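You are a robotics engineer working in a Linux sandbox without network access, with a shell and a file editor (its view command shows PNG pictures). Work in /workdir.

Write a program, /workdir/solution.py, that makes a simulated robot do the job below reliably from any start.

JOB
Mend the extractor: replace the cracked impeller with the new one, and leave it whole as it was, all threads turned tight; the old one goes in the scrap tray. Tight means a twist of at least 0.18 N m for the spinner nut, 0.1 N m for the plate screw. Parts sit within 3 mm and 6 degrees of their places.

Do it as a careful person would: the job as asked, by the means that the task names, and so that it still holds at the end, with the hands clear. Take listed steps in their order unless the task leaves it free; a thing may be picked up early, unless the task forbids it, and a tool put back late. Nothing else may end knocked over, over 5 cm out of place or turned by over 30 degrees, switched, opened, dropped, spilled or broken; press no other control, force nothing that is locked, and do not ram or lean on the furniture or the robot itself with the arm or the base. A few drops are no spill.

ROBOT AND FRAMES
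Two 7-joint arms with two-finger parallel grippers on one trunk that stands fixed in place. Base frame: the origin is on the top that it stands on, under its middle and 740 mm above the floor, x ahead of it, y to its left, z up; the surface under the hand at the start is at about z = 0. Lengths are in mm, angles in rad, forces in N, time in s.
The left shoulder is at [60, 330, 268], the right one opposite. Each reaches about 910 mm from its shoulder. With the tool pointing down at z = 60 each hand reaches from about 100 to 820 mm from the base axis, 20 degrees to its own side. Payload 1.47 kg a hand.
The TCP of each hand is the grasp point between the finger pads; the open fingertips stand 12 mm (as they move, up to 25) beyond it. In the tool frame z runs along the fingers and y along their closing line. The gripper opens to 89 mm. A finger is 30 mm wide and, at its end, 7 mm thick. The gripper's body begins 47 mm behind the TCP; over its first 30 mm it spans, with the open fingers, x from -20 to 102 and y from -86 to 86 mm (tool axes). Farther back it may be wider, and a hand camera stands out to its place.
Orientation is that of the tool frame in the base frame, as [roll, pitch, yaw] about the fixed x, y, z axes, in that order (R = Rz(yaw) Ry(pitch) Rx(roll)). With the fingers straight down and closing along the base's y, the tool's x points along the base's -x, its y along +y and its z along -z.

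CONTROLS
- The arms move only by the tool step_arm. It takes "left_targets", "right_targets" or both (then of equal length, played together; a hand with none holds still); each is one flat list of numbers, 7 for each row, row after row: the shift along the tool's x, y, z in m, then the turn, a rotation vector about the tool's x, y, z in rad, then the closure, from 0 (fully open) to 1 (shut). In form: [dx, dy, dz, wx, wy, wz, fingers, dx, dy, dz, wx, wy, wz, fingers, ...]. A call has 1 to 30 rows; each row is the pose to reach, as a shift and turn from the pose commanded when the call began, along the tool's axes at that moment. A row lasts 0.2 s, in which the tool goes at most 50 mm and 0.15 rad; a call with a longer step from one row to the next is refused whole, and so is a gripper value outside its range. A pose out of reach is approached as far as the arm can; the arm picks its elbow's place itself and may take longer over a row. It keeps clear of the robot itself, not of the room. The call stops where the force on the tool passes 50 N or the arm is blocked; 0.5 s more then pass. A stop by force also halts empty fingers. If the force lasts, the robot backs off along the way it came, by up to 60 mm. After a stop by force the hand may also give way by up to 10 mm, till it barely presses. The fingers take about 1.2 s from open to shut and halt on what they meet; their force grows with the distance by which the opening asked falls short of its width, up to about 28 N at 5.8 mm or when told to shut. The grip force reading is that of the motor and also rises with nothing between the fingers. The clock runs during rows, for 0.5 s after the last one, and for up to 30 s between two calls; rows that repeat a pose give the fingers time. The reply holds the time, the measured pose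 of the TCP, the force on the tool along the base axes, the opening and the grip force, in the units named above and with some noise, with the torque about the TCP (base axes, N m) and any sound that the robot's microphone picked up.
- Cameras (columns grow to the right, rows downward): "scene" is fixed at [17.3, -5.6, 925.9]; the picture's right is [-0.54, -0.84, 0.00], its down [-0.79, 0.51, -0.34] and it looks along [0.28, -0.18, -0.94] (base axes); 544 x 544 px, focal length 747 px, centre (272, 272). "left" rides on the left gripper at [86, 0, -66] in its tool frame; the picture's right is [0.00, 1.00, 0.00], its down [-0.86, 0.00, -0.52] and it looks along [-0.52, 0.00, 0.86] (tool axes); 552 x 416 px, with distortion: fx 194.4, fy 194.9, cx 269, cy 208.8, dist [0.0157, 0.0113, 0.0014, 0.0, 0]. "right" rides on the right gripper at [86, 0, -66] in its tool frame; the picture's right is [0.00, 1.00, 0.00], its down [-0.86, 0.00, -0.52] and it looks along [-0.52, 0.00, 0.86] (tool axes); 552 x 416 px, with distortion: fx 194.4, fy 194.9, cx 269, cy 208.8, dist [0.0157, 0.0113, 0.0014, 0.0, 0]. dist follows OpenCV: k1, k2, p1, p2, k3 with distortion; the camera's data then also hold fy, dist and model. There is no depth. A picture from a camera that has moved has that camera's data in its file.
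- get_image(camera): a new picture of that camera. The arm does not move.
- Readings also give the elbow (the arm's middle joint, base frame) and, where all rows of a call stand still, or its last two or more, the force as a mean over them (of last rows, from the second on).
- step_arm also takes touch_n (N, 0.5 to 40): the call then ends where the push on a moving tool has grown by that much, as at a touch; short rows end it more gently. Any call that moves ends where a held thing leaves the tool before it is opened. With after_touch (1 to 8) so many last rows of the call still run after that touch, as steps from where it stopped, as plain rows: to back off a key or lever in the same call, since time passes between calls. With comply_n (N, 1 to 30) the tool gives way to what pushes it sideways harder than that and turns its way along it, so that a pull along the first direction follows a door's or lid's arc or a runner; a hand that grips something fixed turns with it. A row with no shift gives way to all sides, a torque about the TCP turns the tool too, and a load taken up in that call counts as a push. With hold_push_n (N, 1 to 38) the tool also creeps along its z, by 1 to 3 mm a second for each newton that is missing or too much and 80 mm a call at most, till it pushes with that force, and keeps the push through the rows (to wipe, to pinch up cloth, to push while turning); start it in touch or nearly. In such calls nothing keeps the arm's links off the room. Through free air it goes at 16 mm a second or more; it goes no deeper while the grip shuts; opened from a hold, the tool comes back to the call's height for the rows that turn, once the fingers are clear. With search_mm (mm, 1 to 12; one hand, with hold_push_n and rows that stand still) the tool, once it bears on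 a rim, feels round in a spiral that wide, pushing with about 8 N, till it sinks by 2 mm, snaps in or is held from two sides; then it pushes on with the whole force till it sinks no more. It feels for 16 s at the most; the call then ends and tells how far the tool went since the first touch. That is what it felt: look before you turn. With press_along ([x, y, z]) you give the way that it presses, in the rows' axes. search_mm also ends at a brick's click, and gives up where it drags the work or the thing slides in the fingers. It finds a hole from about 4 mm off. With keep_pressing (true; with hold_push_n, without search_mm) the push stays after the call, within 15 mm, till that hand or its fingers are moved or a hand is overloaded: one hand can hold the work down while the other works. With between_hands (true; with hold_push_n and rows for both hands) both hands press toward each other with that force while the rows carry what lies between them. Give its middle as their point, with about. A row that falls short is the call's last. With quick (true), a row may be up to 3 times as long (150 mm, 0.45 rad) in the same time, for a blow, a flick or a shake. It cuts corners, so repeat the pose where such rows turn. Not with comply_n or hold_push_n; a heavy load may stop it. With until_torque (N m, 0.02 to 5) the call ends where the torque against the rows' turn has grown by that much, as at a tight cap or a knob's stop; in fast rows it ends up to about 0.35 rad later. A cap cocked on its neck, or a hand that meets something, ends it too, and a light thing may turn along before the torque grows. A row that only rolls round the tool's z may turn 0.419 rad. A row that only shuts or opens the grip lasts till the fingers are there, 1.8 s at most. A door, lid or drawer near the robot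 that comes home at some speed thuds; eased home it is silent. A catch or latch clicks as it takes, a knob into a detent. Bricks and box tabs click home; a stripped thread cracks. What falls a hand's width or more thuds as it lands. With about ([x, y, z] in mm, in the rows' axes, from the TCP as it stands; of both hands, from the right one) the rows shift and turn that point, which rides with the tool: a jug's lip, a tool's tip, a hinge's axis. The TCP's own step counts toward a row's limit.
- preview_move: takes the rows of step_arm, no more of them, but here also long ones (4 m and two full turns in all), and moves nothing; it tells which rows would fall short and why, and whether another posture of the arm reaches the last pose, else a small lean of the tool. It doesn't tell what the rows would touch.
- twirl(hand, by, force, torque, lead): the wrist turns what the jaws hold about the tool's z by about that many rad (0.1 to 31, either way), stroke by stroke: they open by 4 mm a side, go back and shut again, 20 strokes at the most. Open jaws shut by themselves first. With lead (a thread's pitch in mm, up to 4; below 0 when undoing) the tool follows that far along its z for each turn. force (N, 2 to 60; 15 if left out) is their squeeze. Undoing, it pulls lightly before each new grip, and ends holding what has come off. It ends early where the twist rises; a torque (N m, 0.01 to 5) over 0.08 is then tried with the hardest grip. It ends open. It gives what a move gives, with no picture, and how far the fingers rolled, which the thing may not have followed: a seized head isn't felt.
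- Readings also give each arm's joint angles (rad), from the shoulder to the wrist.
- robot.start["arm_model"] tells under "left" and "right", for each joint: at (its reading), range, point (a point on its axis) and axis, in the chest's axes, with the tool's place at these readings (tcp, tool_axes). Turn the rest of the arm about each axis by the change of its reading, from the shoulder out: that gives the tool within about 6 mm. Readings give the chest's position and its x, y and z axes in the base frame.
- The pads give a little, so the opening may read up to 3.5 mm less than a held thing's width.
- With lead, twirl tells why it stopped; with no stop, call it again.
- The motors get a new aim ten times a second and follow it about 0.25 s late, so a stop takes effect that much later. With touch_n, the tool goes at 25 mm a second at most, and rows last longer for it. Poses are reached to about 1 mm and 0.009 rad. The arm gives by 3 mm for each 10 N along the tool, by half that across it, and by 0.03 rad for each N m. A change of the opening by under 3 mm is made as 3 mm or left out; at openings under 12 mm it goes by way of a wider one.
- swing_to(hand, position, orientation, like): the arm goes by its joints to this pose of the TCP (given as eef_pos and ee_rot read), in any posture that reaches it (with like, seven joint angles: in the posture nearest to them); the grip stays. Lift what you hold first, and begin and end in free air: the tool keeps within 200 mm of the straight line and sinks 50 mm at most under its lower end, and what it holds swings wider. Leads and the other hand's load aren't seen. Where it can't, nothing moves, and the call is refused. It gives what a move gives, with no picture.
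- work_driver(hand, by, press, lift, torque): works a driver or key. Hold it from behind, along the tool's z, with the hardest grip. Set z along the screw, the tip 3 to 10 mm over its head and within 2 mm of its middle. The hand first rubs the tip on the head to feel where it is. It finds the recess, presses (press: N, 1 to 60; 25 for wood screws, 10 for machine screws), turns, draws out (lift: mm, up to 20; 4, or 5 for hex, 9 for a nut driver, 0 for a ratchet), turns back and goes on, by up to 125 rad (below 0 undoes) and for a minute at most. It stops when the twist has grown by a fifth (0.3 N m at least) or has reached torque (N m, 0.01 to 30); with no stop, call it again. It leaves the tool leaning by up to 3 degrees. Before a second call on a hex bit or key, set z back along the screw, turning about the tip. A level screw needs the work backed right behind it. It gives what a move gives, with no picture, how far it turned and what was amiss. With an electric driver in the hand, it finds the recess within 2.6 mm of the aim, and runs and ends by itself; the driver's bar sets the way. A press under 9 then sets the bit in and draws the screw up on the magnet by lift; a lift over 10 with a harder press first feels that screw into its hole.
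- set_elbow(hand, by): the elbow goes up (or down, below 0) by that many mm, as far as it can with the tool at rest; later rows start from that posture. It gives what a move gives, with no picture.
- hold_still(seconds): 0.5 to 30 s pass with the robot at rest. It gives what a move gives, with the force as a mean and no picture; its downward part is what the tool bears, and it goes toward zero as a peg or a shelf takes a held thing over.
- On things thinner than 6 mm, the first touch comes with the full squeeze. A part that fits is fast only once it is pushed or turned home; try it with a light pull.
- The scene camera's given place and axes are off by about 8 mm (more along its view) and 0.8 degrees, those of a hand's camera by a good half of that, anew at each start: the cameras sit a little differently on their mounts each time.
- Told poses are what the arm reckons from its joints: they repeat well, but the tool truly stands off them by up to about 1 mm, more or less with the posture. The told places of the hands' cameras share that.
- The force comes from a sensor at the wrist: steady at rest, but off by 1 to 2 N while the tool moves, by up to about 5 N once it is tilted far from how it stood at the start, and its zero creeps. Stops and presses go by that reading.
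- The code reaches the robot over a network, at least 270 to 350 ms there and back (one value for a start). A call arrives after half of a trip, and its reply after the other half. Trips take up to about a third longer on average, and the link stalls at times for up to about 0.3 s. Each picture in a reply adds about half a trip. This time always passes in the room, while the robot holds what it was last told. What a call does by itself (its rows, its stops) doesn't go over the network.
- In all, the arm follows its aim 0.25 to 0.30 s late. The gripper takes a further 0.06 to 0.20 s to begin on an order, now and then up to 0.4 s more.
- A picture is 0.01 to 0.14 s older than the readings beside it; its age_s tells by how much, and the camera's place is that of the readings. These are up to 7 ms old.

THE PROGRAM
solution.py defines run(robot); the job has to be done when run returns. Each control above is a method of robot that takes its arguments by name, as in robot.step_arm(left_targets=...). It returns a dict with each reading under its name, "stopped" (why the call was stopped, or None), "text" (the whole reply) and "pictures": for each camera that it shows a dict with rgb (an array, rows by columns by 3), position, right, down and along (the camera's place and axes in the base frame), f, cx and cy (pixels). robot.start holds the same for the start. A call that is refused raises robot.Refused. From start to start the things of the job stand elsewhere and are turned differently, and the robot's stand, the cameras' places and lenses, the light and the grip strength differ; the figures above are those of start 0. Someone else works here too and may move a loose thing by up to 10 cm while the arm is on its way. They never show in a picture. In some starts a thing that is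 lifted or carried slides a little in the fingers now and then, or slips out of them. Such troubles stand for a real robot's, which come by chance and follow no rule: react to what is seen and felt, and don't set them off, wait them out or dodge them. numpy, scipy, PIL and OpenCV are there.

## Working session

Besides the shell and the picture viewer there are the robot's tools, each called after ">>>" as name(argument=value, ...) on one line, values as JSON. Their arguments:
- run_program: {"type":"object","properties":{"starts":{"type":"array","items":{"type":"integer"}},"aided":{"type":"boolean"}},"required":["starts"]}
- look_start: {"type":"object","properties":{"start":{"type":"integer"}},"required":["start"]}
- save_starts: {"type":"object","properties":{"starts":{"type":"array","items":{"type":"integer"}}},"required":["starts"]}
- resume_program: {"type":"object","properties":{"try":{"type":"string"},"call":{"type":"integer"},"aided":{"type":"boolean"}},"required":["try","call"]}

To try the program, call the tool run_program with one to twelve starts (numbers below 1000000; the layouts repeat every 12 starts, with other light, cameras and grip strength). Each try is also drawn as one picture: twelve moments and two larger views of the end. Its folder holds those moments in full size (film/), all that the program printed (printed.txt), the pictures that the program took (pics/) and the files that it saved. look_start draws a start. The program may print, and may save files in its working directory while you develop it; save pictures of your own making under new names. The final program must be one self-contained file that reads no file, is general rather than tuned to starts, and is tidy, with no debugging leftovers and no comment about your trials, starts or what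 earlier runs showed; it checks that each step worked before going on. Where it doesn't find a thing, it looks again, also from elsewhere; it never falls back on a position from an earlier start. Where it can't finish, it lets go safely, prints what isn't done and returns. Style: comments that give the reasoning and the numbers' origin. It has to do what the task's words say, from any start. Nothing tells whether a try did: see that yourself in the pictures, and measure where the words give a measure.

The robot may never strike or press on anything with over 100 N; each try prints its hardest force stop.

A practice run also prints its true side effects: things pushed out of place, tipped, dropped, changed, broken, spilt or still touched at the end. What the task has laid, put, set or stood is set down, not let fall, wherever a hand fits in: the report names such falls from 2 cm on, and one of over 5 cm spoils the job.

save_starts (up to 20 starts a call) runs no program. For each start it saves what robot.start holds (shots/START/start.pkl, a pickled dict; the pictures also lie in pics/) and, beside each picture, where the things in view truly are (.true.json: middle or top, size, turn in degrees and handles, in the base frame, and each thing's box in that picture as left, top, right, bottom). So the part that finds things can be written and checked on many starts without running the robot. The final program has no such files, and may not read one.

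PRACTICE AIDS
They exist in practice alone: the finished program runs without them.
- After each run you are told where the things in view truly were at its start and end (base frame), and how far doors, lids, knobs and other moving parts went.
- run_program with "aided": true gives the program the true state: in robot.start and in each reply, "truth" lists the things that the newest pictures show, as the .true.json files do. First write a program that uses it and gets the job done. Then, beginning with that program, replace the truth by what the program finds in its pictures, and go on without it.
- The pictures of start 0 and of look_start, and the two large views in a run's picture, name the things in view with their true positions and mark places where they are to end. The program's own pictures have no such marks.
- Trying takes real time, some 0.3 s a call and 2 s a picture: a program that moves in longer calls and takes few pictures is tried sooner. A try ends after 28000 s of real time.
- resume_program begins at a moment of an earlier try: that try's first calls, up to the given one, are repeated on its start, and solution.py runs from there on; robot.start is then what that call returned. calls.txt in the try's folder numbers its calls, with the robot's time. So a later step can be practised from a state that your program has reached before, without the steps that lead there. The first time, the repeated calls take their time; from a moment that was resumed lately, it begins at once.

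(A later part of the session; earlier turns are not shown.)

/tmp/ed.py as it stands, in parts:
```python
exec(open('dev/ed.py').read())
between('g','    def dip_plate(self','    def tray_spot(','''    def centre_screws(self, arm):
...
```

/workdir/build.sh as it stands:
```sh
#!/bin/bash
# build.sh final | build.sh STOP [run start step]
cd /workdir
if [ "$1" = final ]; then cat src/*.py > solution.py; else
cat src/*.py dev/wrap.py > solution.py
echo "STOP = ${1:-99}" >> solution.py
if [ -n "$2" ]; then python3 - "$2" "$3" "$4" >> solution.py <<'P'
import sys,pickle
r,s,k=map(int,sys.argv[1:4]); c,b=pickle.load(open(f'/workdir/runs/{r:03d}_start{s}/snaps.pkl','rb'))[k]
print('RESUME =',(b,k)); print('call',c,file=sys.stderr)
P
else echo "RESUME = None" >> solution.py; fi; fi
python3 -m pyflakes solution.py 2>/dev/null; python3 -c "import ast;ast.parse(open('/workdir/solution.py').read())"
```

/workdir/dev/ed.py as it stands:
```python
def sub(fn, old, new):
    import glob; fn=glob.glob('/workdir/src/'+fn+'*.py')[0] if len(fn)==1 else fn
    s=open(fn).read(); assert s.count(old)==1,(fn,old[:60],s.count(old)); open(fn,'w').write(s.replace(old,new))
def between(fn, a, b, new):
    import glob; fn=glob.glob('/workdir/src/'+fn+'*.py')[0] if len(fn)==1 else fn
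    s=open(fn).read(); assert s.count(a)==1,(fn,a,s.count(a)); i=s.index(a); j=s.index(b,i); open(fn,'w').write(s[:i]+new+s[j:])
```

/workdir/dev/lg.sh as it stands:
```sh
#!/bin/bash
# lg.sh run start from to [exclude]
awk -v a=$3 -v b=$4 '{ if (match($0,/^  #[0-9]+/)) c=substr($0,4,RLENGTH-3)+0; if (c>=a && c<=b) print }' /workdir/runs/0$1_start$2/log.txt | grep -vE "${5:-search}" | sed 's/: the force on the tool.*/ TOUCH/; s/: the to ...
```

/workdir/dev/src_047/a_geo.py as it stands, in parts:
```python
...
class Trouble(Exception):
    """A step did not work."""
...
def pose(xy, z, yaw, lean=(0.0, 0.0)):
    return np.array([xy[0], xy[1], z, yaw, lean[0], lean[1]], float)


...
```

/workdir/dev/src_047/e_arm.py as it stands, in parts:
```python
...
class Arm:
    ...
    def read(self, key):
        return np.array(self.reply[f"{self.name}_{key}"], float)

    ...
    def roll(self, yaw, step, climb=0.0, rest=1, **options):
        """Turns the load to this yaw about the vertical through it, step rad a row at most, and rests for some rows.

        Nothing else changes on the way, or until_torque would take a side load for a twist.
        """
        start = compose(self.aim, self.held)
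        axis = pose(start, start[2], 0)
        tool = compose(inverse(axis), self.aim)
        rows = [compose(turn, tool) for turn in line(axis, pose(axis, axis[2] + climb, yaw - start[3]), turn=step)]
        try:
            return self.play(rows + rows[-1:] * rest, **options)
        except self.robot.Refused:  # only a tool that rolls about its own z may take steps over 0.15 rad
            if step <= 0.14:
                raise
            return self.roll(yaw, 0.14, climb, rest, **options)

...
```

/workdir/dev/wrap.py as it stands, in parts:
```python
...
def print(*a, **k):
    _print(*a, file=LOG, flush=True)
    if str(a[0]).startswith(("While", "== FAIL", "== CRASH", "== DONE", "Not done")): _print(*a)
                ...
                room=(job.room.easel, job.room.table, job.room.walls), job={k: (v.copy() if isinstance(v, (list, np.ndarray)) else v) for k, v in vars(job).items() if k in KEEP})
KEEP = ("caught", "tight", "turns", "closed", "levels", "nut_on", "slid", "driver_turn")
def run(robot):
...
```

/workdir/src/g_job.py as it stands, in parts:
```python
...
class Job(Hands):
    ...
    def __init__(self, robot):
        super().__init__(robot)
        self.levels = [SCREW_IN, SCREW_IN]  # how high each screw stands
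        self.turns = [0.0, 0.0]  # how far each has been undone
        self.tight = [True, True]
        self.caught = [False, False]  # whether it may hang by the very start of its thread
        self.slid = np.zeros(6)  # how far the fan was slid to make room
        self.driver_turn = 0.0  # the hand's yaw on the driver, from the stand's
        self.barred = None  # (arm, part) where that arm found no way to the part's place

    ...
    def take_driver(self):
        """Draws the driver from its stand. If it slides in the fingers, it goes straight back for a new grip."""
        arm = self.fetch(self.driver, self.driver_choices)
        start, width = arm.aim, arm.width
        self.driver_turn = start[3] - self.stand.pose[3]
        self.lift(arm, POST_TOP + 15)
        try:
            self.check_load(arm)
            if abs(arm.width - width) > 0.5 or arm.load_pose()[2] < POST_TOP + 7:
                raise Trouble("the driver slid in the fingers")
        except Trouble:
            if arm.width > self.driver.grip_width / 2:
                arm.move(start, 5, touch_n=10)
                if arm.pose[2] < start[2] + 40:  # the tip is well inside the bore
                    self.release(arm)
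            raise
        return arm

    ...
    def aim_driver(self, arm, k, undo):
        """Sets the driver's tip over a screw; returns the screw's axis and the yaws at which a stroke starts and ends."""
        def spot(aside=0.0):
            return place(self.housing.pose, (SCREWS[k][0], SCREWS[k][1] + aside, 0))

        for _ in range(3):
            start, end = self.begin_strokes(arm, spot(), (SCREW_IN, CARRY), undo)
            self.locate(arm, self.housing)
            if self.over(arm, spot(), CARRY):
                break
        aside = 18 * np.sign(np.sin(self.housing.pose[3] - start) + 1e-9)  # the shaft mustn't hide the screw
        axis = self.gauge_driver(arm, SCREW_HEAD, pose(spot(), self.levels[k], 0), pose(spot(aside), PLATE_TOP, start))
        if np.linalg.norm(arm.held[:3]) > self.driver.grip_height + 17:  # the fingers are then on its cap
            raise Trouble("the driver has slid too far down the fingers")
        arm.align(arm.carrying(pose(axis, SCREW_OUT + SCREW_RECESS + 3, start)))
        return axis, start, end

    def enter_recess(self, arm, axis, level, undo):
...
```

```bash
cd /workdir; cat > dev/e90.py <<'E'
import glob,re,sys
for d in sorted(glob.glob('runs/04[2-9]_start*')):
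    try: L=open(d+'/log.txt').read().split('\n')
    except: continue
    step=None; out=[]; cur=None
    for l in L:
        m=re.match(r'== STEP (\d+)',l)
        if m:
            step=int(m.group(1))
            if step in (2,9): cur=dict(step=step,g=[],lean=[],ref=0); out.append(cur)
        if step in (2,9):
            m=re.match(r'\s+#\d+ t\d+ (\w) gauge_driver n4 h5 \(([-\d.]+) ([-\d.]+) ([-\d.]+) y[-\d.]+ l([-\d.]+),([-\d.]+)\).* w([\d.]+)',l)
            if m: cur['g'].append('%.0f/%.0f'%(float(m.group(4)),(float(m.group(5))**2+float(m.group(6))**2)**.5)); cur['arm']=m.group(1); cur['w']=m.group(7)
            if 'refused' in l: cur['ref']+=1
    s=int(d.split('start')[1])
    for c in out:
        if c['g']: print(d[5:],'L%d'%(s%12),c['step'],c.get('arm'),c.get('w'),'ref',c['ref'],' '.join(c['g']))
E
python3 dev/e90.py | awk '{n=split($0,a," "); if (a[8] !~ /\/[01]$/ || n>11) print}' | cut -c1-200; echo; python3 dev/e90.py | wc -l
```

```text
042_start100 L4 2 l 28.8 ref 25 228/0 228/1 224/1 220/1 217/1 246/1
042_start100 L4 9 l 28.8 ref 5 228/1 226/2 221/0 221/1 216/1 245/2
042_start102 L6 2 r 29.2 ref 0 229/9 225/6 221/4 250/3
042_start102 L6 9 r 28.9 ref 0 230/9 220/9 220/8 217/9 214/6 243/5
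042_start103 L7 9 l 29.5 ref 0 228/0 228/0 257/0 228/0 256/0 227/0 227/0 256/0 227/0 256/0 227/1 257/0 228/0 257/0
042_start106 L10 2 r 31.7 ref 44 232/17 231/16 260/16
042_start107 L11 2 r 31.6 ref 0 230/8 229/8 258/7
042_start107 L11 9 r 31.6 ref 0 230/9 229/8 258/8
042_start97 L1 2 r 31.6 ref 0 230/9 227/8 226/7 255/7
042_start97 L1 9 r 31.6 ref 0 229/8 227/8 225/9 222/9 252/9
042_start98 L2 2 r 31.7 ref 34 232/18 231/17 260/17
042_start98 L2 9 r 31.7 ref 36 233/17 232/16 260/16
042_start99 L3 2 r 31.6 ref 44 232/17 231/16
044_start109 L1 2 r 31.7 ref 0 230/8 229/8 258/7
044_start110 L2 2 r 31.6 ref 34 232/18 232/16 260/17
044_start114 L6 2 r 29.7 ref 0 230/9 230/7 258/7
044_start118 L10 2 r 31.2 ref 34 232/17 228/17 222/16 220/16 220/13 216/12 213/7 242/1
044_start119 L11 2 r 31.9 ref 1 238/8 238/7 241/5 273/5
044_start99 L3 2 r 31.6 ref 44 232/17 231/17 260/17
045_start120 L0 2 r 31.2 ref 0 228/0 223/1 220/0 220/1 220/1 215/2 243/1
045_start121 L1 2 r 31.6 ref 0 230/8 230/7 258/7
045_start122 L2 2 r 31.6 ref 35 232/17 229/17 228/16 228/16 224/16 252/16
045_start123 L3 2 r 31.6 ref 46 232/17 232/16 261/16
045_start125 L5 2 r 28.9 ref 0 228/0 227/0 218/1 216/2 246/2
045_start126 L6 2 r 29.3 ref 0 230/8 230/7 227/7 255/6
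045_start127 L7 2 l 28.8 ref 0 228/0 227/1 222/1 218/0 213/2 242/1
045_start130 L10 2 r 31.6 ref 44 232/17 232/17 260/17
045_start131 L11 2 r 31.3 ref 0 229/9 227/8 227/7 218/7 214/7 243/5
046_start133 L1 2 r 31.2 ref 0 230/8 224/8 223/7 219/6 246/6
046_start133 L1 9 r 31.6 ref 0 228/8 258/8 229/9 258/9 230/7 259/7 230/9 255/8 229/7 254/7 254/7 254/7
046_start134 L2 2 r 31.6 ref 34 231/18 231/16 260/17
046_start134 L2 9 r 31.6 ref 40 232/17 231/16 260/16
046_start135 L3 2 r 31.5 ref 44 232/17 232/17 261/16
046_start138 L6 2 r 29.5 ref 0 229/8 229/7 258/7
046_start138 L6 9 r 29.5 ref 0 230/9 229/9 258/8
046_start142 L10 2 r 31.5 ref 47 232/17 228/17 223/16 223/15 221/15 250/16
046_start143 L11 2 r 31.6 ref 0 230/8 227/8 221/11 218/9 213/8 242/8 230/8 227/8 257/8
047_start145 L1 2 r 31.4 ref 0 230/8 224/9 222/9 222/9 218/9 216/9 245/9
047_start146 L2 2 r 31.6 ref 34 232/17 232/16 260/16
047_start147 L3 2 r 31.6 ref 44 231/16 231/15 260/15
047_start149 L5 2 r 28.8 ref 0 228/0 226/0 226/0 223/1 218/1 244/1
047_start150 L6 2 r 29.2 ref 0 229/8 227/8 224/6 218/6 247/3
047_start151 L7 2 l 29.2 ref 0 228/0 224/1 223/1 220/2 218/2 247/2
047_start153 L9 2 l 28.9 ref 0 228/0 225/1 225/1 221/1 218/1 246/1
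047_start154 L10 2 r 31.5 ref 44 232/17 232/17 260/16
047_start155 L11 2 r 31.3 ref 0 230/8 224/8 223/4 216/4 245/4
048_start157 L1 2 r 31.6 ref 0 230/8 227/8 227/7 246/8
048_start157 L1 9 r 31.6 ref 0 230/8 229/8 225/9 223/9 249/8
048_start158 L2 2 r 31.2 ref 37 231/17 227/17 223/17 222/17 221/16 218/16 216/15 243/15
048_start158 L2 9 r 31.6 ref 35 232/17 231/16 257/16
048_start159 L3 2 r 31.2 ref 7 230/16 222/14 219/14 217/13 213/12 214/6 213/5 213/1 242/0
048_start159 L3 9 r 31.7 ref 0 231/17 260/17 230/16 259/16 232/16 261/16 231/17 260/18 231/17 261/17 231/18 260/18
048_start161 L5 9 r 29.7 ref 0 228/0 228/0 256/0 228/0 228/0 257/0 227/0 256/0 227/0 227/0 256/0 226/0 256/0 227/0 256/0
048_start162 L6 2 r 29.6 ref 0 230/9 229/7 258/8
048_start162 L6 9 r 29.6 ref 0 230/8 230/8 259/8 230/8 259/8 230/9 259/8 229/8 258/9 229/8 258/8 229/8 258/8
048_start165 L9 9 l 29.6 ref 0 228/0 257/0 228/0 256/0 228/0 257/0 227/0 256/2 228/0 257/0 228/1 257/1
048_start166 L10 2 r 31.7 ref 45 232/17 228/17 223/16 252/14
048_start166 L10 9 r 31.7 ref 0 230/14 220/14 220/13 248/14
048_start167 L11 2 r 31.3 ref 0 230/8 222/8 215/8 212/7 213/1 213/0 242/0
048_start167 L11 9 r 31.5 ref 0 230/7 230/7 259/6
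049_start169 L1 2 r 31.6 ref 0 230/8 230/7 258/7
049_start170 L2 2 r 31.2 ref 19 231/17 226/17 222/14 218/13 218/13 214/12 213/11 212/8 213/5
049_start171 L3 2 r 31.2 ref 31 232/17 227/17 224/16 224/15 220/14 215/14 213/11 242/6
049_start172 L4 2 l 29.2 ref 0 228/1 228/2 227/2 224/3 250/2
049_start174 L6 2 r 29.6 ref 0 230/9 229/7 257/7
049_start176 L8 2 r 31.6 ref 0 229/2 224/0 224/0 222/0 251/1
049_start178 L10 2 r 31.6 ref 45 231/17 226/17 226/16 255/16
049_start179 L11 2 r 31.3 ref 0 229/9 225/8 222/7 222/7 217/7 246/8

107
```

```bash
cd /workdir; bash dev/lg.sh 49 170 260 420 "search|unreach|fit\[|screws" | cut -c1-140 | grep -E "gauge_driver n4|turn_screw n13 h|While|travel|stow|release|let_go" | head -70; grep -n "unreachable" runs/049_start170/log.txt | tail -12 | cut -c1-260; cat src/c_parts.py
```

```text
#262 t537 r gauge_driver n4 h5 (158.4 -38.9 213.4 y-66.7 l4.0,-9.8) F[0.2 0. 4.8] Mz0.03 w31.2 
#268 t547 r turn_screw n13 h7,u0.5 (171.8 -28.9 216.3 y203.3 l-7.7,-2.6) F[ 0.7 -1.1 5.8] Mz-0.02 w31.2 
#273 t559 r turn_screw n13 h7,u0.5 (171.9 -28.8 217.2 y203.0 l-7.7,-2.5) F[ 1. -1.8 5.5] Mz-0.03 w31.2 
#278 t571 r turn_screw n13 h7,u0.15 (172.3 -28.2 217.9 y202.8 l-7.6,-2.4) F[ 1. -1.9 8. ] Mz-0.03 w31.2 
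#283 t582 r turn_screw n13 h7,u0.15 (171.7 -28.3 218.6 y203.2 l-7.6,-2.4) F[ 1.1 -1.8 6.1] Mz-0.02 w31.2 
#288 t594 r turn_screw n13 h7,u0.15 (171.2 -28.9 212.8 y203.1 l-7.7,-2.5) F[ 0.8 -1.4 5.9] Mz-0.03 w31.2 
#293 t608 r travel n39 (173.7 -31.9 235.3 y-66.8 l2.5,-7.1) F[ 0.1 1.2 -0.1] Mz0.00 w31.2 
#298 t615 r gauge_driver n4 h5 (161.1 -47.3 211.8 y-66.8 l3.0,-7.3) F[ 0. -0.5 4.8] Mz0.02 w31.2 
#303 t621 r turn_screw n13 h7,u0.15 (177.7 -43.7 213.9 y-66.8 l3.2,-7.4) F[-1.6 -0.2 6.9] Mz0.04 w31.2 
#310 t648 r turn_screw n13 h7,u0.5 (178.4 -43.7 211.5 y-66.9 l2.8,-7.2) F[ 0. -0.7 6.1] Mz0.03 w31.2 
#317 t671 r travel n39 (177.9 -44.3 233.5 y-66.8 l2.8,-7.4) F[ 0.1 0.9 -0.2] Mz-0.01 w31.2 
#320 t673 r travel n3 (187.0 -35.3 233.9 y-67.8 l2.6,-7.5) F[ 0.2 1. -0.2] Mz0.00 w31.2 
#325 t679 r gauge_driver n4 h5 (167.5 -34.2 212.6 y-67.8 l1.6,-4.9) F[ 0. -0.8 4.7] Mz0.00 w31.2 
#331 t691 r turn_screw n13 h7,u0.5 (184.0 -27.1 217.9 y-68.0 l0.4,-1.5) F[0.6 0.1 3.8] Mz-0.03 w31.2 
#338 t714 r turn_screw n13 h7,u0.15 (183.7 -27.3 218.8 y-67.9 l0.3,-1.3) F[-0.2 -1.5 6.7] Mz-0.01 w31.2 
#345 t736 r turn_screw n13 h7,u0.15 (183.8 -27.2 219.6 y-68.1 l0.2,-1.4) F[-0.6 -0.9 5.9] Mz-0.02 w31.2 
#352 t758 r turn_screw n13 h7,u0.15 (183.8 -27.3 219.9 y-67.9 l0.0,-1.4) F[-0.2 -0.8 6.7] Mz0.00 w31.2 
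#359 t781 r turn_screw n13 h7,u0.15 (184.1 -27.1 220.0 y-68.0 l0.1,-1.5) F[-0.6 -0.9 6.6] Mz0.00 w31.2 
While freeing the hands: there is no way back to the stand.
While freeing the hands: there is no way back to the stand.
600:    unreachable right 5 (112.5 -429.9 169.3 y-73.3 l0.0,-1.6) right hand would fall short: row 22, 23 (row 22: the arm would meet the robot's body; short by 28.0 mm and 0.0 rad; no clear posture reaches the last 
601:    unreachable right 5 (112.5 -429.9 169.3 y-73.3 l0.0,-1.6) right hand would fall short: row 19, 20 (row 19: the arm would meet the robot's body; short by 29.0 mm and 0.0 rad; no clear posture reaches the last 
602:    unreachable right 5 (112.5 -429.9 169.3 y-73.3 l0.0,-1.6) right hand would fall short: row 22, 23 (row 22: the arm would meet the robot's body; short by 29.0 mm and 0.0 rad; no clear posture reaches the last 
603:    unreachable right 5 (112.5 -429.9 169.3 y-73.3 l0.0,-1.6) right hand would fall short: row 22, 23 (row 22: the arm would meet the robot's body; short by 29.0 mm and 0.0 rad; no clear posture reaches the last 
604:    unreachable right 5 (108.7 -428.3 169.3 y-107.7 l-0.9,-1.4) right hand would fall short: row 19, 20, 21 (row 19: the arm would meet the robot's body; short by 20.0 mm and 0.0 rad; no clear posture reaches the l
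605:    unreachable right 5 (108.7 -428.3 169.3 y-107.7 l-0.9,-1.4) right hand would fall short: row 20, 21, 22 (row 20: the arm would meet the robot's body; short by 18.0 mm and 0.0 rad; no clear posture reaches the l
606:    unreachable right 5 (108.7 -428.3 169.3 y-107.7 l-0.9,-1.4) right hand would fall short: row 18, 19, 20 (row 18: the arm would meet the robot's body; short by 20.0 mm and 0.0 rad; no clear posture reaches the l
607:    unreachable right 5 (108.7 -428.3 169.3 y-107.7 l-0.9,-1.4) right hand would fall short: row 22, 23, 24 (row 22: the arm would meet the robot's body; short by 20.0 mm and 0.0 rad; no clear posture reaches the l
608:    unreachable right 5 (108.7 -428.3 169.3 y-107.7 l-0.9,-1.4) right hand would fall short: row 21, 22, 23 (row 21: the arm would meet the robot's body; short by 20.0 mm and 0.0 rad; no clear posture reaches the l
609:    unreachable right 5 (108.7 -428.3 169.3 y-107.7 l-0.9,-1.4) right hand would fall short: row 18, 19, 20 (row 18: the arm would meet the robot's body; short by 20.0 mm and 0.0 rad; no clear posture reaches the l
610:    unreachable right 5 (108.7 -428.3 169.3 y-107.7 l-0.9,-1.4) right hand would fall short: row 21, 22, 23 (row 21: the arm would meet the robot's body; short by 20.0 mm and 0.0 rad; no clear posture reaches the l
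611:    unreachable right 5 (108.7 -428.3 169.3 y-107.7 l-0.9,-1.4) right hand would fall short: row 22, 23, 24 (row 22: the arm would meet the robot's body; short by 20.0 mm and 0.0 rad; no clear posture reaches the l
# Measures of the extractor and its driver, taken from close pictures and by touch.
PLATE_TOP, SHAFT_TOP, RIM, SPOUT_TOP, POST_TOP, TRAY_FLOOR = 56.0, 54.0, 62.0, 52.0, 85.0, 4.0
SPOUT = (22.0, 97.0, 35.0, 17.0, SPOUT_TOP)  # on the housing's +y side
SCREWS = ((61.2, 0.0), (-61.2, 0.0))
SCREW_IN, SCREW_OUT = 57.0, 63.0  # height of the driver's tip in a screw that is tight or free
SCREW_RECESS, SCREW_PITCH = 3.0, 1.0
SCREW_HANG = 10.0  # how far a free screw hangs below the plate
SCREW_TURNS = 6.55  # the thread's six turns, and half a turn to be sure
NUT_PITCH, NUT_TURNS = 1.25, 6.4
BORE = (-33.0, 27.5)  # the driver's place in its stand


def make_parts():
    louvres = [Edge(square(half, 15.8), "white", 6.0) for half in (63.05, 51.7, 40.3, 29.1)]
    # The driver's edges are those of its red cap and collar, on the flat (+x) that faces the camera.
    handle = [Edge(mirrored([(15.6, y, 189.4) for y in (5.5, 7, 8.5)], (1, 0, 0)), "red"),
              Edge(mirrored([(10.3, y, 125.2) for y in (1, 3, 5)], (-1, 0, 0)), "red"),
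              Edge(mirrored([(9.0, y, 103.0) for y in (1, 2.5, 4)], (1, 0, 0)), "red"),
              Edge(mirrored([(x, 14.8, 197.0) for x in (2, 5, 8)], (0, 1, 0)), "red"),
              Edge(mirrored([(3.0, 11.9, z) for z in (108, 112)], (0, 1, 0)), "red")]
    rings = [[Edge(ring(39.75, 34), channel, 8.5, foot=ring(39.75, 32.7))] for channel in ("white", "green")]
    parts = housing, grille, plate, nut, old, new, _, stand, driver = [
        Part("housing", 80, RIM, QUARTER, [Edge(square(78, 59.7, 20), "white", 4.0)], extra=[SPOUT]),
        Part("grille", 80, 32, QUARTER, louvres + [Edge(square(21, 31, 6), "white")], (43, 42, 62), 57.7),
        Part("plate", 75.5, 15, QUARTER, [Edge(square(75.5, 2.7, 20), "blue", foot=square(75.5, 0, 20))],
             (20.5, 82, OPEN), 52.0),
        Part("nut", 14, 20, 0, [Edge(ring(11.8, 15.5), "red", foot=ring(13.3, 0))], (30, 27.6, 44), 42.0),
        Part("old impeller", 44, 34, 0, rings[0], (38, 23.3, 38), 12.0),
        Part("new impeller", 44, 34, 0, rings[1], (38, 23.3, 38), 12.0),
        Part("tray", (75, 65), 30, np.pi, [Edge(square((75, 65), 30), "red", foot=square((72, 62), 0))]),
        Part("stand", (55, 47.5), 32, np.pi, [Edge(square((55, 47.5), 12), "wood", foot=square((55, 47.5), 0))],
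             extra=[(*BORE, 18, 18, POST_TOP)]),
        Part("driver", 17, 205, QUARTER, handle, (172, 31.7, 55), 12.0),
    ]
    for part in (grille, plate, nut, old, new):
        part.host = housing
    driver.host, driver.seat[:2] = stand, BORE
    plate.grip_turns += QUARTER / 2  # on the diagonal, clear of its bars and screws, with both screws in view
    old.play = new.play = np.array([4, 1, 2, 0, 0.03, 0.003])
    nut.play = np.array([4, 1, 0.5, 0, 0, 0])  # too small for a picture to tell its lean
    return parts


# Marks that are measured from close up: the end of the driver's shaft, a screw's head, the stand's bore.
TIP = [Edge(mirrored([(0.3, y, 0) for y in (0.2, 0.5, 0.8, 1.1)], (1, 0, 0)), "dark"),
       Edge(mirrored([(0, 2.7, z) for z in (6, 7.5, 9, 10.5)], (0, 1, 0)), "dark")]
SCREW_HEAD = Part("screw", 4.7, 3, 0, [Edge(ring(4.7, 2, count=16), "steel")])
BORE_MOUTH = Part("bore", 3.1, 0, 0, [Edge(ring(3.1, 0, count=16), "dark")])
```

```bash
cd /workdir; cp -r src dev/src_049; cat > /tmp/p.py <<'E'
exec(open('dev/ed.py').read())
sub('e', """            return self.roll(yaw, 0.14, climb, rest, **options)""", """            return self.roll(yaw, max(0.75 * step, 0.14), climb, rest, **options)""")
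sub('g', """        self.driver_turn = 0.0  # the hand's yaw on the driver, from the stand's
""", """        self.driver_turn = self.driver_lean = 0.0  # the hand's yaw on the driver, from the stand's, and its lean
""")
sub('g', """        self.driver_turn = start[3] - self.stand.pose[3]
""", """        self.driver_turn, self.driver_lean = start[3] - self.stand.pose[3], np.hypot(*start[4:])
""")
sub('g', """            raise Trouble("the driver has slid too far down the fingers")
""", """            raise Trouble("the driver has slid too far down the fingers")
        if np.hypot(*arm.held[4:]) < self.driver_lean - 0.08:  # the hand needs most of its lean to reach the stand
            raise Trouble("the driver has swivelled in the fingers")
""")
E
python3 /tmp/p.py; sed -i 's/"slid", "driver_turn")/"slid", "driver_turn", "driver_lean")/' dev/wrap.py; diff -r dev/src_049 src; awk 'length>125 {print FILENAME": "FNR": "length}' src/*.py; ./build.sh 99
```

```text
diff -r dev/src_049/e_arm.py src/e_arm.py
147c147
<             return self.roll(yaw, 0.14, climb, rest, **options)
---
>             return self.roll(yaw, max(0.75 * step, 0.14), climb, rest, **options)
diff -r dev/src_049/g_job.py src/g_job.py
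16c16
<         self.driver_turn = 0.0  # the hand's yaw on the driver, from the stand's
---
>         self.driver_turn = self.driver_lean = 0.0  # the hand's yaw on the driver, from the stand's, and its lean
301c301
<         self.driver_turn = start[3] - self.stand.pose[3]
---
>         self.driver_turn, self.driver_lean = start[3] - self.stand.pose[3], np.hypot(*start[4:])
381a382,383
>         if np.hypot(*arm.held[4:]) < self.driver_lean - 0.08:  # the hand needs most of its lean to reach the stand
>             raise Trouble("the driver has swivelled in the fingers")
src/d_room.py: 137: 126
```

```bash
cd /workdir; cat src/a_geo.py src/b_see.py
```

```text
"""Mends the extractor fan: grille, plate screws, plate, spinner nut and cracked impeller come
off, the new impeller goes on, and everything goes back in the reverse order.

Lengths are in mm, angles in rad, forces in N, torques in N m.
A tool pose is [x, y, z, yaw, lean x, lean y]: the fingers point down, the hand's camera stands
toward the azimuth yaw, and the wrist is then tipped toward (lean x, lean y) by that vector's
length. A thing's pose is [x, y, z, yaw] of the middle of its underside.
"""
from itertools import islice, product

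import cv2
import numpy as np
from scipy import ndimage
from scipy.optimize import least_squares
from scipy.spatial import cKDTree
from scipy.spatial.distance import cdist
from scipy.spatial.transform import Rotation

QUARTER = np.pi / 2
OPEN = 89.0
FLIP = np.diag([1.0, -1.0, -1.0])  # from a pose's axes (z up) to the tool's (z along the fingers)


class Trouble(Exception):
    """A step did not work."""


class Stuck(Trouble):
    """A part that should be free is held fast."""


# ---------------------------------------------------------------------------------- geometry

def wrap(angle, period=2 * np.pi):
    return (angle + period / 2) % period - period / 2


def heading(angle):
    return np.array([np.cos(angle), np.sin(angle)])


def pose(xy, z, yaw, lean=(0.0, 0.0)):
    return np.array([xy[0], xy[1], z, yaw, lean[0], lean[1]], float)


def at_height(p, z):
    p = np.array(p, float)
    p[..., 2] = z
    return p


def tipping(lean):
    """Rotations that tip the vertical toward each lean vector."""
    flat = np.reshape(lean, (-1, 2))
    turns = Rotation.from_rotvec(np.c_[-flat[:, 1], flat[:, 0], np.zeros(len(flat))])
    return turns.as_matrix().reshape(np.shape(lean)[:-1] + (3, 3))


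def frame(p):
    """The axes of one pose or many, as columns, with z up."""
    c, s = np.cos(p[..., 3]), np.sin(p[..., 3])
    o = np.zeros_like(c)
    return tipping(p[..., 4:6]) @ np.stack([c, -s, o, s, c, o, o, o, o + 1], -1).reshape(c.shape + (3, 3))


def pose_of(position, axes, near_yaw):
    """The pose with these axes; of the yaws a full turn apart, the one nearest near_yaw."""
    lean = axes[:2, 2] / np.sinc(np.arccos(np.clip(axes[2, 2], -1, 1)) / np.pi)
    x = tipping(lean).T @ axes[:, 0]
    return pose(position, position[2], near_yaw + wrap(np.arctan2(x[1], x[0]) - near_yaw), lean)


def place(p, points):
    """Points given in the axes of pose p, in the base frame."""
    return p[:3] + np.asarray(points, float) @ frame(p).T


def compose(a, b):
    """Pose b, given in the axes of pose a, in the base frame."""
    return pose_of(place(a, b[:3]), frame(a) @ frame(b), a[3] + b[3])


def inverse(p):
    return pose_of(-p[:3] @ frame(p), frame(p).T, -p[3])


def line(a, b, step=30.0, turn=0.13):
    """Poses from a (left out) to b, at most step mm and turn rad apart."""
    d = b - a
    n = max(1, np.linalg.norm(d[:3]) / step, np.linalg.norm(d[3:]) / turn)
    n = int(np.ceil(n - 1e-9))
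    return a + d * np.arange(1, n + 1)[:, None] / n


def polyline(points, step=30.0, turn=0.13):
    return np.vstack([line(a, b, step, turn) for a, b in zip(points[:-1], points[1:])])


# ---------------------------------------------------------------------------------- the parts

class Edge:
    """Points on a visible edge of a part, with their outward normals, in the part's axes.

    With a width it is a bright strip of that width, else a step down in the colour channel.
    Where the camera stands outside a side wall, the outline runs along the wall's foot instead.
    """

    def __init__(self, outline, channel, width=0.0, foot=None):
        self.points, self.normals = outline
        self.channel, self.width = channel, width
        self.foot = None if foot is None else foot[0]


def square(half, z, count=12):
    t, one = np.linspace(-0.85, 0.85, count), np.ones(count)
    unit = np.vstack([np.c_[one, t], np.c_[t, one], np.c_[-one, t], np.c_[t, -one]])
    return np.c_[unit * half, np.full(4 * count, z)], np.c_[np.trunc(unit), np.zeros(4 * count)]


def ring(radius, z, centre=(0.0, 0.0), count=36):
    normals = np.c_[heading(np.arange(count) * 2 * np.pi / count).T, np.zeros(count)]
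    return normals * radius + [centre[0], centre[1], z], normals


def mirrored(points, normal):
    """These points and their mirror images across the x axis, all with one normal."""
    points, normals = np.array(points, float), np.tile(np.array(normal, float), (len(points), 1))
    return np.vstack([points, points * [1, -1, 1]]), np.vstack([normals, normals * [1, -1, 1]])


class Part:
    """A thing's shape and, once it is known, its pose.

    half, height: the box around it, with more boxes (x, y, half x, half y, top) in extra;
    period: the turn after which its edges look the same (0: round);
    grip: height of the TCP over its underside, the part's width there, and the opening to come in
    with; home: the height of its underside in the fan.
    """

    def __init__(self, name, half, height, period, edges, grip=(0, 0, 0), home=0.0, extra=()):
        self.name, self.half, self.height = name, np.broadcast_to(half, 2), height
        self.period, self.edges, self.home = period, edges, home
        self.grip_height, self.grip_width, self.opening = grip
        self.grip_turns = np.arange(0, 6.28, period or np.pi / 8)  # the hand's yaws, from the part's
        self.boxes = [(0, 0, *self.half, height), *extra]
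        outline = square(self.half, 0, 8)[0] if period else ring(self.half[0], 0, count=12)[0]
        corners = [(x, y, 0) for x in (-self.half[0], self.half[0]) for y in (-self.half[1], self.half[1])]
        self.outline = np.vstack([outline, corners]) if period else outline
        self.play = np.array([5, 1, 3, 0.02, 0.06, 0.005])  # how far it may lie off in the fingers
        self.pose = None  # set only while it lies loose, out of its place in its host
        self.host, self.seat = None, pose((0, 0), home, 0)

    @property
    def at(self):
        if self.pose is not None:
            return self.pose.copy()
        return None if self.host is None or self.host.pose is None else compose(self.host.pose, self.seat)

    @property
    def aside(self):
        return self.pose is not None and self.pose[2] < 8


# ---------------------------------------------------------------------------------- pictures

# Mixes of red, green and blue in which each part stands out from the table and its neighbours.
CHANNELS = {"white": (0.1, 0.4, 0.5), "dark": (-0.4, -0.4, -0.2), "red": (1.0, -1.0, 0.0),
            "green": (-0.6, 1.0, 0.0), "blue": (-1.0, 0.2, 0.8), "wood": (0.25, 0.75, -1.0),
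            "steel": (1.0, 0.0, 0.0)}


def finger_reach(width):
    """How far the fingertips stand beyond the TCP: they swing on 52 mm links."""
    return np.sqrt(52.0 ** 2 - ((width - 20) / 2) ** 2) - 26.75


class View:
    """One picture of a hand camera. mount is that camera's shared, calibrated mounting error."""

    def __init__(self, picture, tool, width, mount):
        self.rgb = picture["rgb"].astype(np.float32)
        self.told_origin = np.array(picture["position"], float)
        self.told_axes = np.array([picture["right"], picture["down"], picture["along"]], float).T
        self.focal = np.array([picture["f"], picture.get("fy", picture["f"])])
        self.centre = np.array([picture["cx"], picture["cy"]])
        self.dist = np.array(picture.get("dist", np.zeros(5)), float)
        self.tool, self.mount, self.planes = tool, mount, {}

        # The fingers, their links and the gripper's body (from 27 mm behind the TCP) hide the rest.
        clear = np.ones(self.rgb.shape[:2], np.uint8)
        inner, tip = width / 2 - 1, -finger_reach(width) - 1
        for side in (-1, 1):
            for outline in (((inner, tip), (inner + 9, tip), (inner, 25), (inner + 17, 25)),
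                            ((inner, 8), (inner + 26, 8), (inner - 8, 45), (inner + 50, 45))):
                corners = [(x, side * y, z) for x in (-17, 17) for y, z in outline]
                pixels = self.project(place(tool, corners), np.zeros(6))
                cv2.fillConvexPoly(clear, cv2.convexHull(pixels.astype(np.int32)), 0)
        clear[int(self.project(place(tool, (0, 0, 38)), np.zeros(6))[1]):] = 0
        self.clear = cv2.erode(clear, np.ones((11, 11), np.uint8), borderValue=0)

    def hide(self, part, at):
        """Leaves out the part at that pose, and what lies behind it."""
        points = place(at, np.vstack([part.outline, part.outline + [0, 0, part.height]]))
        hull = cv2.convexHull(self.project(points).astype(np.int32))
        cv2.fillConvexPoly(self.clear, hull, 0)
        cv2.polylines(self.clear, [hull], True, 0, 11)

    def camera(self, mount=None):
        mount = self.mount if mount is None else mount
        return (self.told_origin + self.told_axes @ mount[:3],
                self.told_axes @ Rotation.from_rotvec(mount[3:]).as_matrix())

    def project(self, points, mount=None):
        origin, axes = self.camera(mount)
        c = (np.asarray(points) - origin) @ axes
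        depth = np.maximum(c[..., 2], 0.3 * np.abs(c[..., :2]).max(-1) + 1e-6)  # keeps what is behind outside
        x, y = c[..., 0] / depth, c[..., 1] / depth
        k1, k2, p1, p2, k3 = self.dist
        r2 = x * x + y * y
        gain = 1 + r2 * (k1 + r2 * (k2 + r2 * k3))
        return self.centre + self.focal * np.stack([x * gain + 2 * p1 * x * y + p2 * (r2 + 2 * x * x),
                                                    y * gain + 2 * p2 * x * y + p1 * (r2 + 2 * y * y)], -1)

    def plane(self, channel):
        if channel not in self.planes:
            self.planes[channel] = self.rgb @ np.float32(CHANNELS[channel])
        return self.planes[channel]

    def sample(self, image, pixels):
        pixels = np.asarray(pixels, np.float32)
        flat = pixels.reshape(-1, pixels.shape[-2], 2)
        return cv2.remap(image, flat, None, cv2.INTER_LINEAR).reshape(pixels.shape[:-1] + image.shape[2:])

    def sees(self, pixels):
        return self.sample(self.clear, pixels) > 0

    def trace(self, edge, points, normals, reach):
        """Seeks the edge within reach pixels across each expected point.

        Returns the pixels found, the directions sought in, which were in view and which showed it.
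        """
        pixels = self.project(points)
        along = self.project(points + np.cross(normals, [0, 0, 1])) - pixels
        along /= np.linalg.norm(along, axis=1, keepdims=True) + 1e-9
        across = along[:, ::-1] * [1, -1]
        scale = np.sum((self.project(points + normals) - pixels) * across, 1)
        across *= np.sign(scale)[:, None]
        steps = np.arange(-reach, reach + 0.1, 0.25)

        def drop(offset):
            def profile(shift):
                spots = pixels[:, None] + (steps + (offset + shift)[:, None])[..., None] * across[:, None]
                return sum(self.sample(self.plane(edge.channel), spots + a * along[:, None]) for a in (-1.5, 0, 1.5))
            return (profile(-0.75) - profile(0.75)) / 3

        half = edge.width * np.abs(scale) / 2
        strength = np.maximum(drop(half), 0)
        if edge.width:
            strength = np.sqrt(strength * np.maximum(-drop(-half), 0))
        strength = ndimage.gaussian_filter1d(strength, 2, axis=1, mode="nearest")
        best = strength.argmax(1)
        inside = np.clip(best, 1, len(steps) - 2)
        before, peak, after = (strength[np.arange(len(points)), inside + k] for k in (-1, 0, 1))
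        fine = np.clip((before - after) / (2 * (before - 2 * peak + after) - 1e-6), -1, 1)
        found = pixels + (steps[inside] + 0.25 * fine)[:, None] * across
        visible = self.sees(pixels)
        return found, across, visible, visible & (best == inside) & (peak > 5)  # 5: above the grain


def grid(centre, half, cell, z):
    """A level grid of points; rows run along y, columns along x."""
    half = np.broadcast_to(half, 2)
    x, y = (centre[k] + cell * np.arange(-(half[k] // cell), half[k] // cell + 1) for k in (0, 1))
    return np.stack(np.broadcast_arrays(x[None], y[:, None], float(z)), -1)


def stencil(edge_list, yaw, cell):
    """What the edges look like from straight above: +1 on their bright side, -1 on the dark one."""
    band = 2.5 * cell
    size = int((max(np.linalg.norm(e.points[:, :2], axis=1).max() + e.width for e in edge_list) + band) / cell) + 1
    spots = grid((0, 0), size * cell, cell, 0) @ frame(pose((0, 0), 0, yaw))
    image = np.zeros(spots.shape[:2], np.float32)
    for edge in edge_list:
        apart, nearest = cKDTree(edge.points[:, :2]).query(spots[..., :2])
        out = np.sum((spots - edge.points[nearest]) * edge.normals[nearest], -1)
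        if edge.width:
            out = np.abs(out) - edge.width / 2
        spacing = np.linalg.norm(edge.points[1] - edge.points[0])
        near = (np.abs(out) < band) & (apart < band + edge.width / 2 + spacing / 2)
        image[near] = np.clip(-2 * out[near] / cell, -1, 1)
    used = image != 0
    image[used] -= image[used].mean()
    return image / np.linalg.norm(image), used.astype(np.float32)


def search(views, part, z, centre, half):
    """The best match for a part that stands at height z, within half of centre: (pose, score).

    Each picture is laid flat at the height of the part's first edge and correlated with the
    stencil. Only a real part lies at the same place in all of them; the leaflet's prints do not.
    """
    level = part.edges[0].points[0, 2]
    edge_list = [e for e in part.edges if abs(e.points[0, 2] - level) < 3]
    cell = float(np.clip(part.half[0] / 18, 1, 2.5 if len(edge_list) > 1 or part.edges[0].width else 4))
    spots = grid(centre, np.add(half, 1.5 * part.half[0]), cell, z + level)
    yaws = np.arange(0, part.period, 0.06) if part.period else [0.0]
    stencils = [stencil(edge_list, yaw, cell) for yaw in yaws]
    used = np.max([u for _, u in stencils], 0)
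    scores, turns = [], []
    for view in views:
        pixels = view.project(spots)
        seen = view.sees(pixels)
        flat = view.sample(view.plane(edge_list[0].channel), pixels)
        flat = np.where(seen, flat - np.median(flat[seen]) if seen.any() else 0, 0).astype(np.float32)
        mean, power = (cv2.filter2D(f, -1, used / used.sum()) for f in (flat, flat * flat))
        spread = np.sqrt(np.maximum(power - mean * mean, 0) + 10 ** 2)  # 10: less is no contrast
        match = np.array([cv2.filter2D(flat, -1, s) / np.sqrt(u.sum()) for s, u in stencils]) / spread
        scores.append(match.max(0))
        turns.append(match.argmax(0))
    # Uncalibrated cameras are off by up to 12 mm each.
    slack = np.ones((2 * int(12 / cell) + 1,) * 2, np.uint8)
    scores = np.array(scores) * np.all(np.abs(spots[..., :2] - centre[:2]) <= half, -1)
    votes = sum(cv2.dilate(np.maximum(s, 0) ** 3, slack) for s in scores)
    scores *= cv2.dilate(np.uint8(votes >= votes.max()), slack)
    k, row, column = np.unravel_index(scores.argmax(), scores.shape)
    return pose(spots[row, column], z, yaws[turns[k][row, column]]), float(scores[k, row, column])


# How far each of a pose's six numbers may be off before a fit (0: it is taken as known).
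STANDING = np.array([20, 20, 0, 0.3, 0, 0])
ANY_HEIGHT = np.array([20, 20, 20, 0.3, 0, 0])
FALLEN = np.array([20, 20, 10, 0.3, 0.03, 0.03])
MOUNTING = np.array([5, 5, 5, 0.01, 0.01, 0.01])  # as far as the cameras are said to be off


def fit(views, part, guess, doubt=STANDING, reach=6.0, seems_at=None, about=np.zeros(6)):
    """Fits the part's edges to the pictures: (pose, share of the points in view that agree).

    doubt is given for the pose about in the part's axes, reach in pixels. Given the pose at which the
    part seems to be in each picture, the mounting error of their camera is fitted too, and stored.
    """
    calibrate = seems_at is not None
    doubt = np.r_[doubt * [1, 1, 1, part.period > 0, 1, 1], MOUNTING * calibrate]
    free = doubt > 0
    now = np.r_[np.zeros(6), views[0].mount]
    pivot, back = compose(guess, about), inverse(about)
    axes = frame(pivot)
    least = 0.3 * sum(len(edge.points) for edge in part.edges)  # a few points prove nothing

    def misses(values):
        trial = now.copy()
        trial[free] = values
        return np.concatenate([
            np.sum((view.project(pivot[:3] + place(trial, points) @ axes.T, trial[6:] if calibrate else None)
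                    - found) * across, 1) for view, points, found, across in matches])

    for pixels in (reach, max(0.6 * reach, 3), 3, 2.5):
        matches, in_view = [], 0
        for view, at in zip(views, seems_at or [compose(compose(pivot, now[:6]), back)] * len(views)):
            eye = (view.camera()[0] - at[:3]) @ frame(at)
            rows = []
            for edge in part.edges:
                points = edge.points
                if edge.foot is not None:
                    outside = np.sum((eye - points) * edge.normals, 1) > 0
                    points = np.where(outside[:, None], edge.foot, points)
                found, across, visible, good = view.trace(edge, place(at, points), edge.normals @ frame(at).T, pixels)
                rows.append((place(back, points[good]), found[good], across[good]))
                in_view += visible.sum()
            matches.append((view, *map(np.vstack, zip(*rows))))
        if sum(len(m[1]) for m in matches) < 8:
            return guess.copy(), 0.0
        soft = 4.0 if seems_at else pixels / 6  # misses beyond this many pixels count ever less
        now[free] = least_squares(lambda v: np.r_[soft * np.arcsinh(misses(v) / soft), v / doubt[free]],
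                                  now[free], x_scale=doubt[free], max_nfev=15).x
        seems_at = None
        if calibrate:
            views[0].mount[:] = now[6:]
    agreeing = np.sum(np.abs(misses(now[free])) < 1.2)
    return compose(compose(pivot, now[:6]), back), float(agreeing / max(in_view, least))


def seeming_pose(view, part, near, half):
    """Where a camera that isn't calibrated shows the part, at whatever height: (pose, share)."""
    guess, _ = max((search([view], part, near[2] + up, near, half) for up in (-10, -5, 0, 5, 10)), key=lambda s: s[1])
    guess[3] = near[3] + wrap(guess[3] - near[3], part.period)
    return fit([view], part, guess, ANY_HEIGHT, 4)
```

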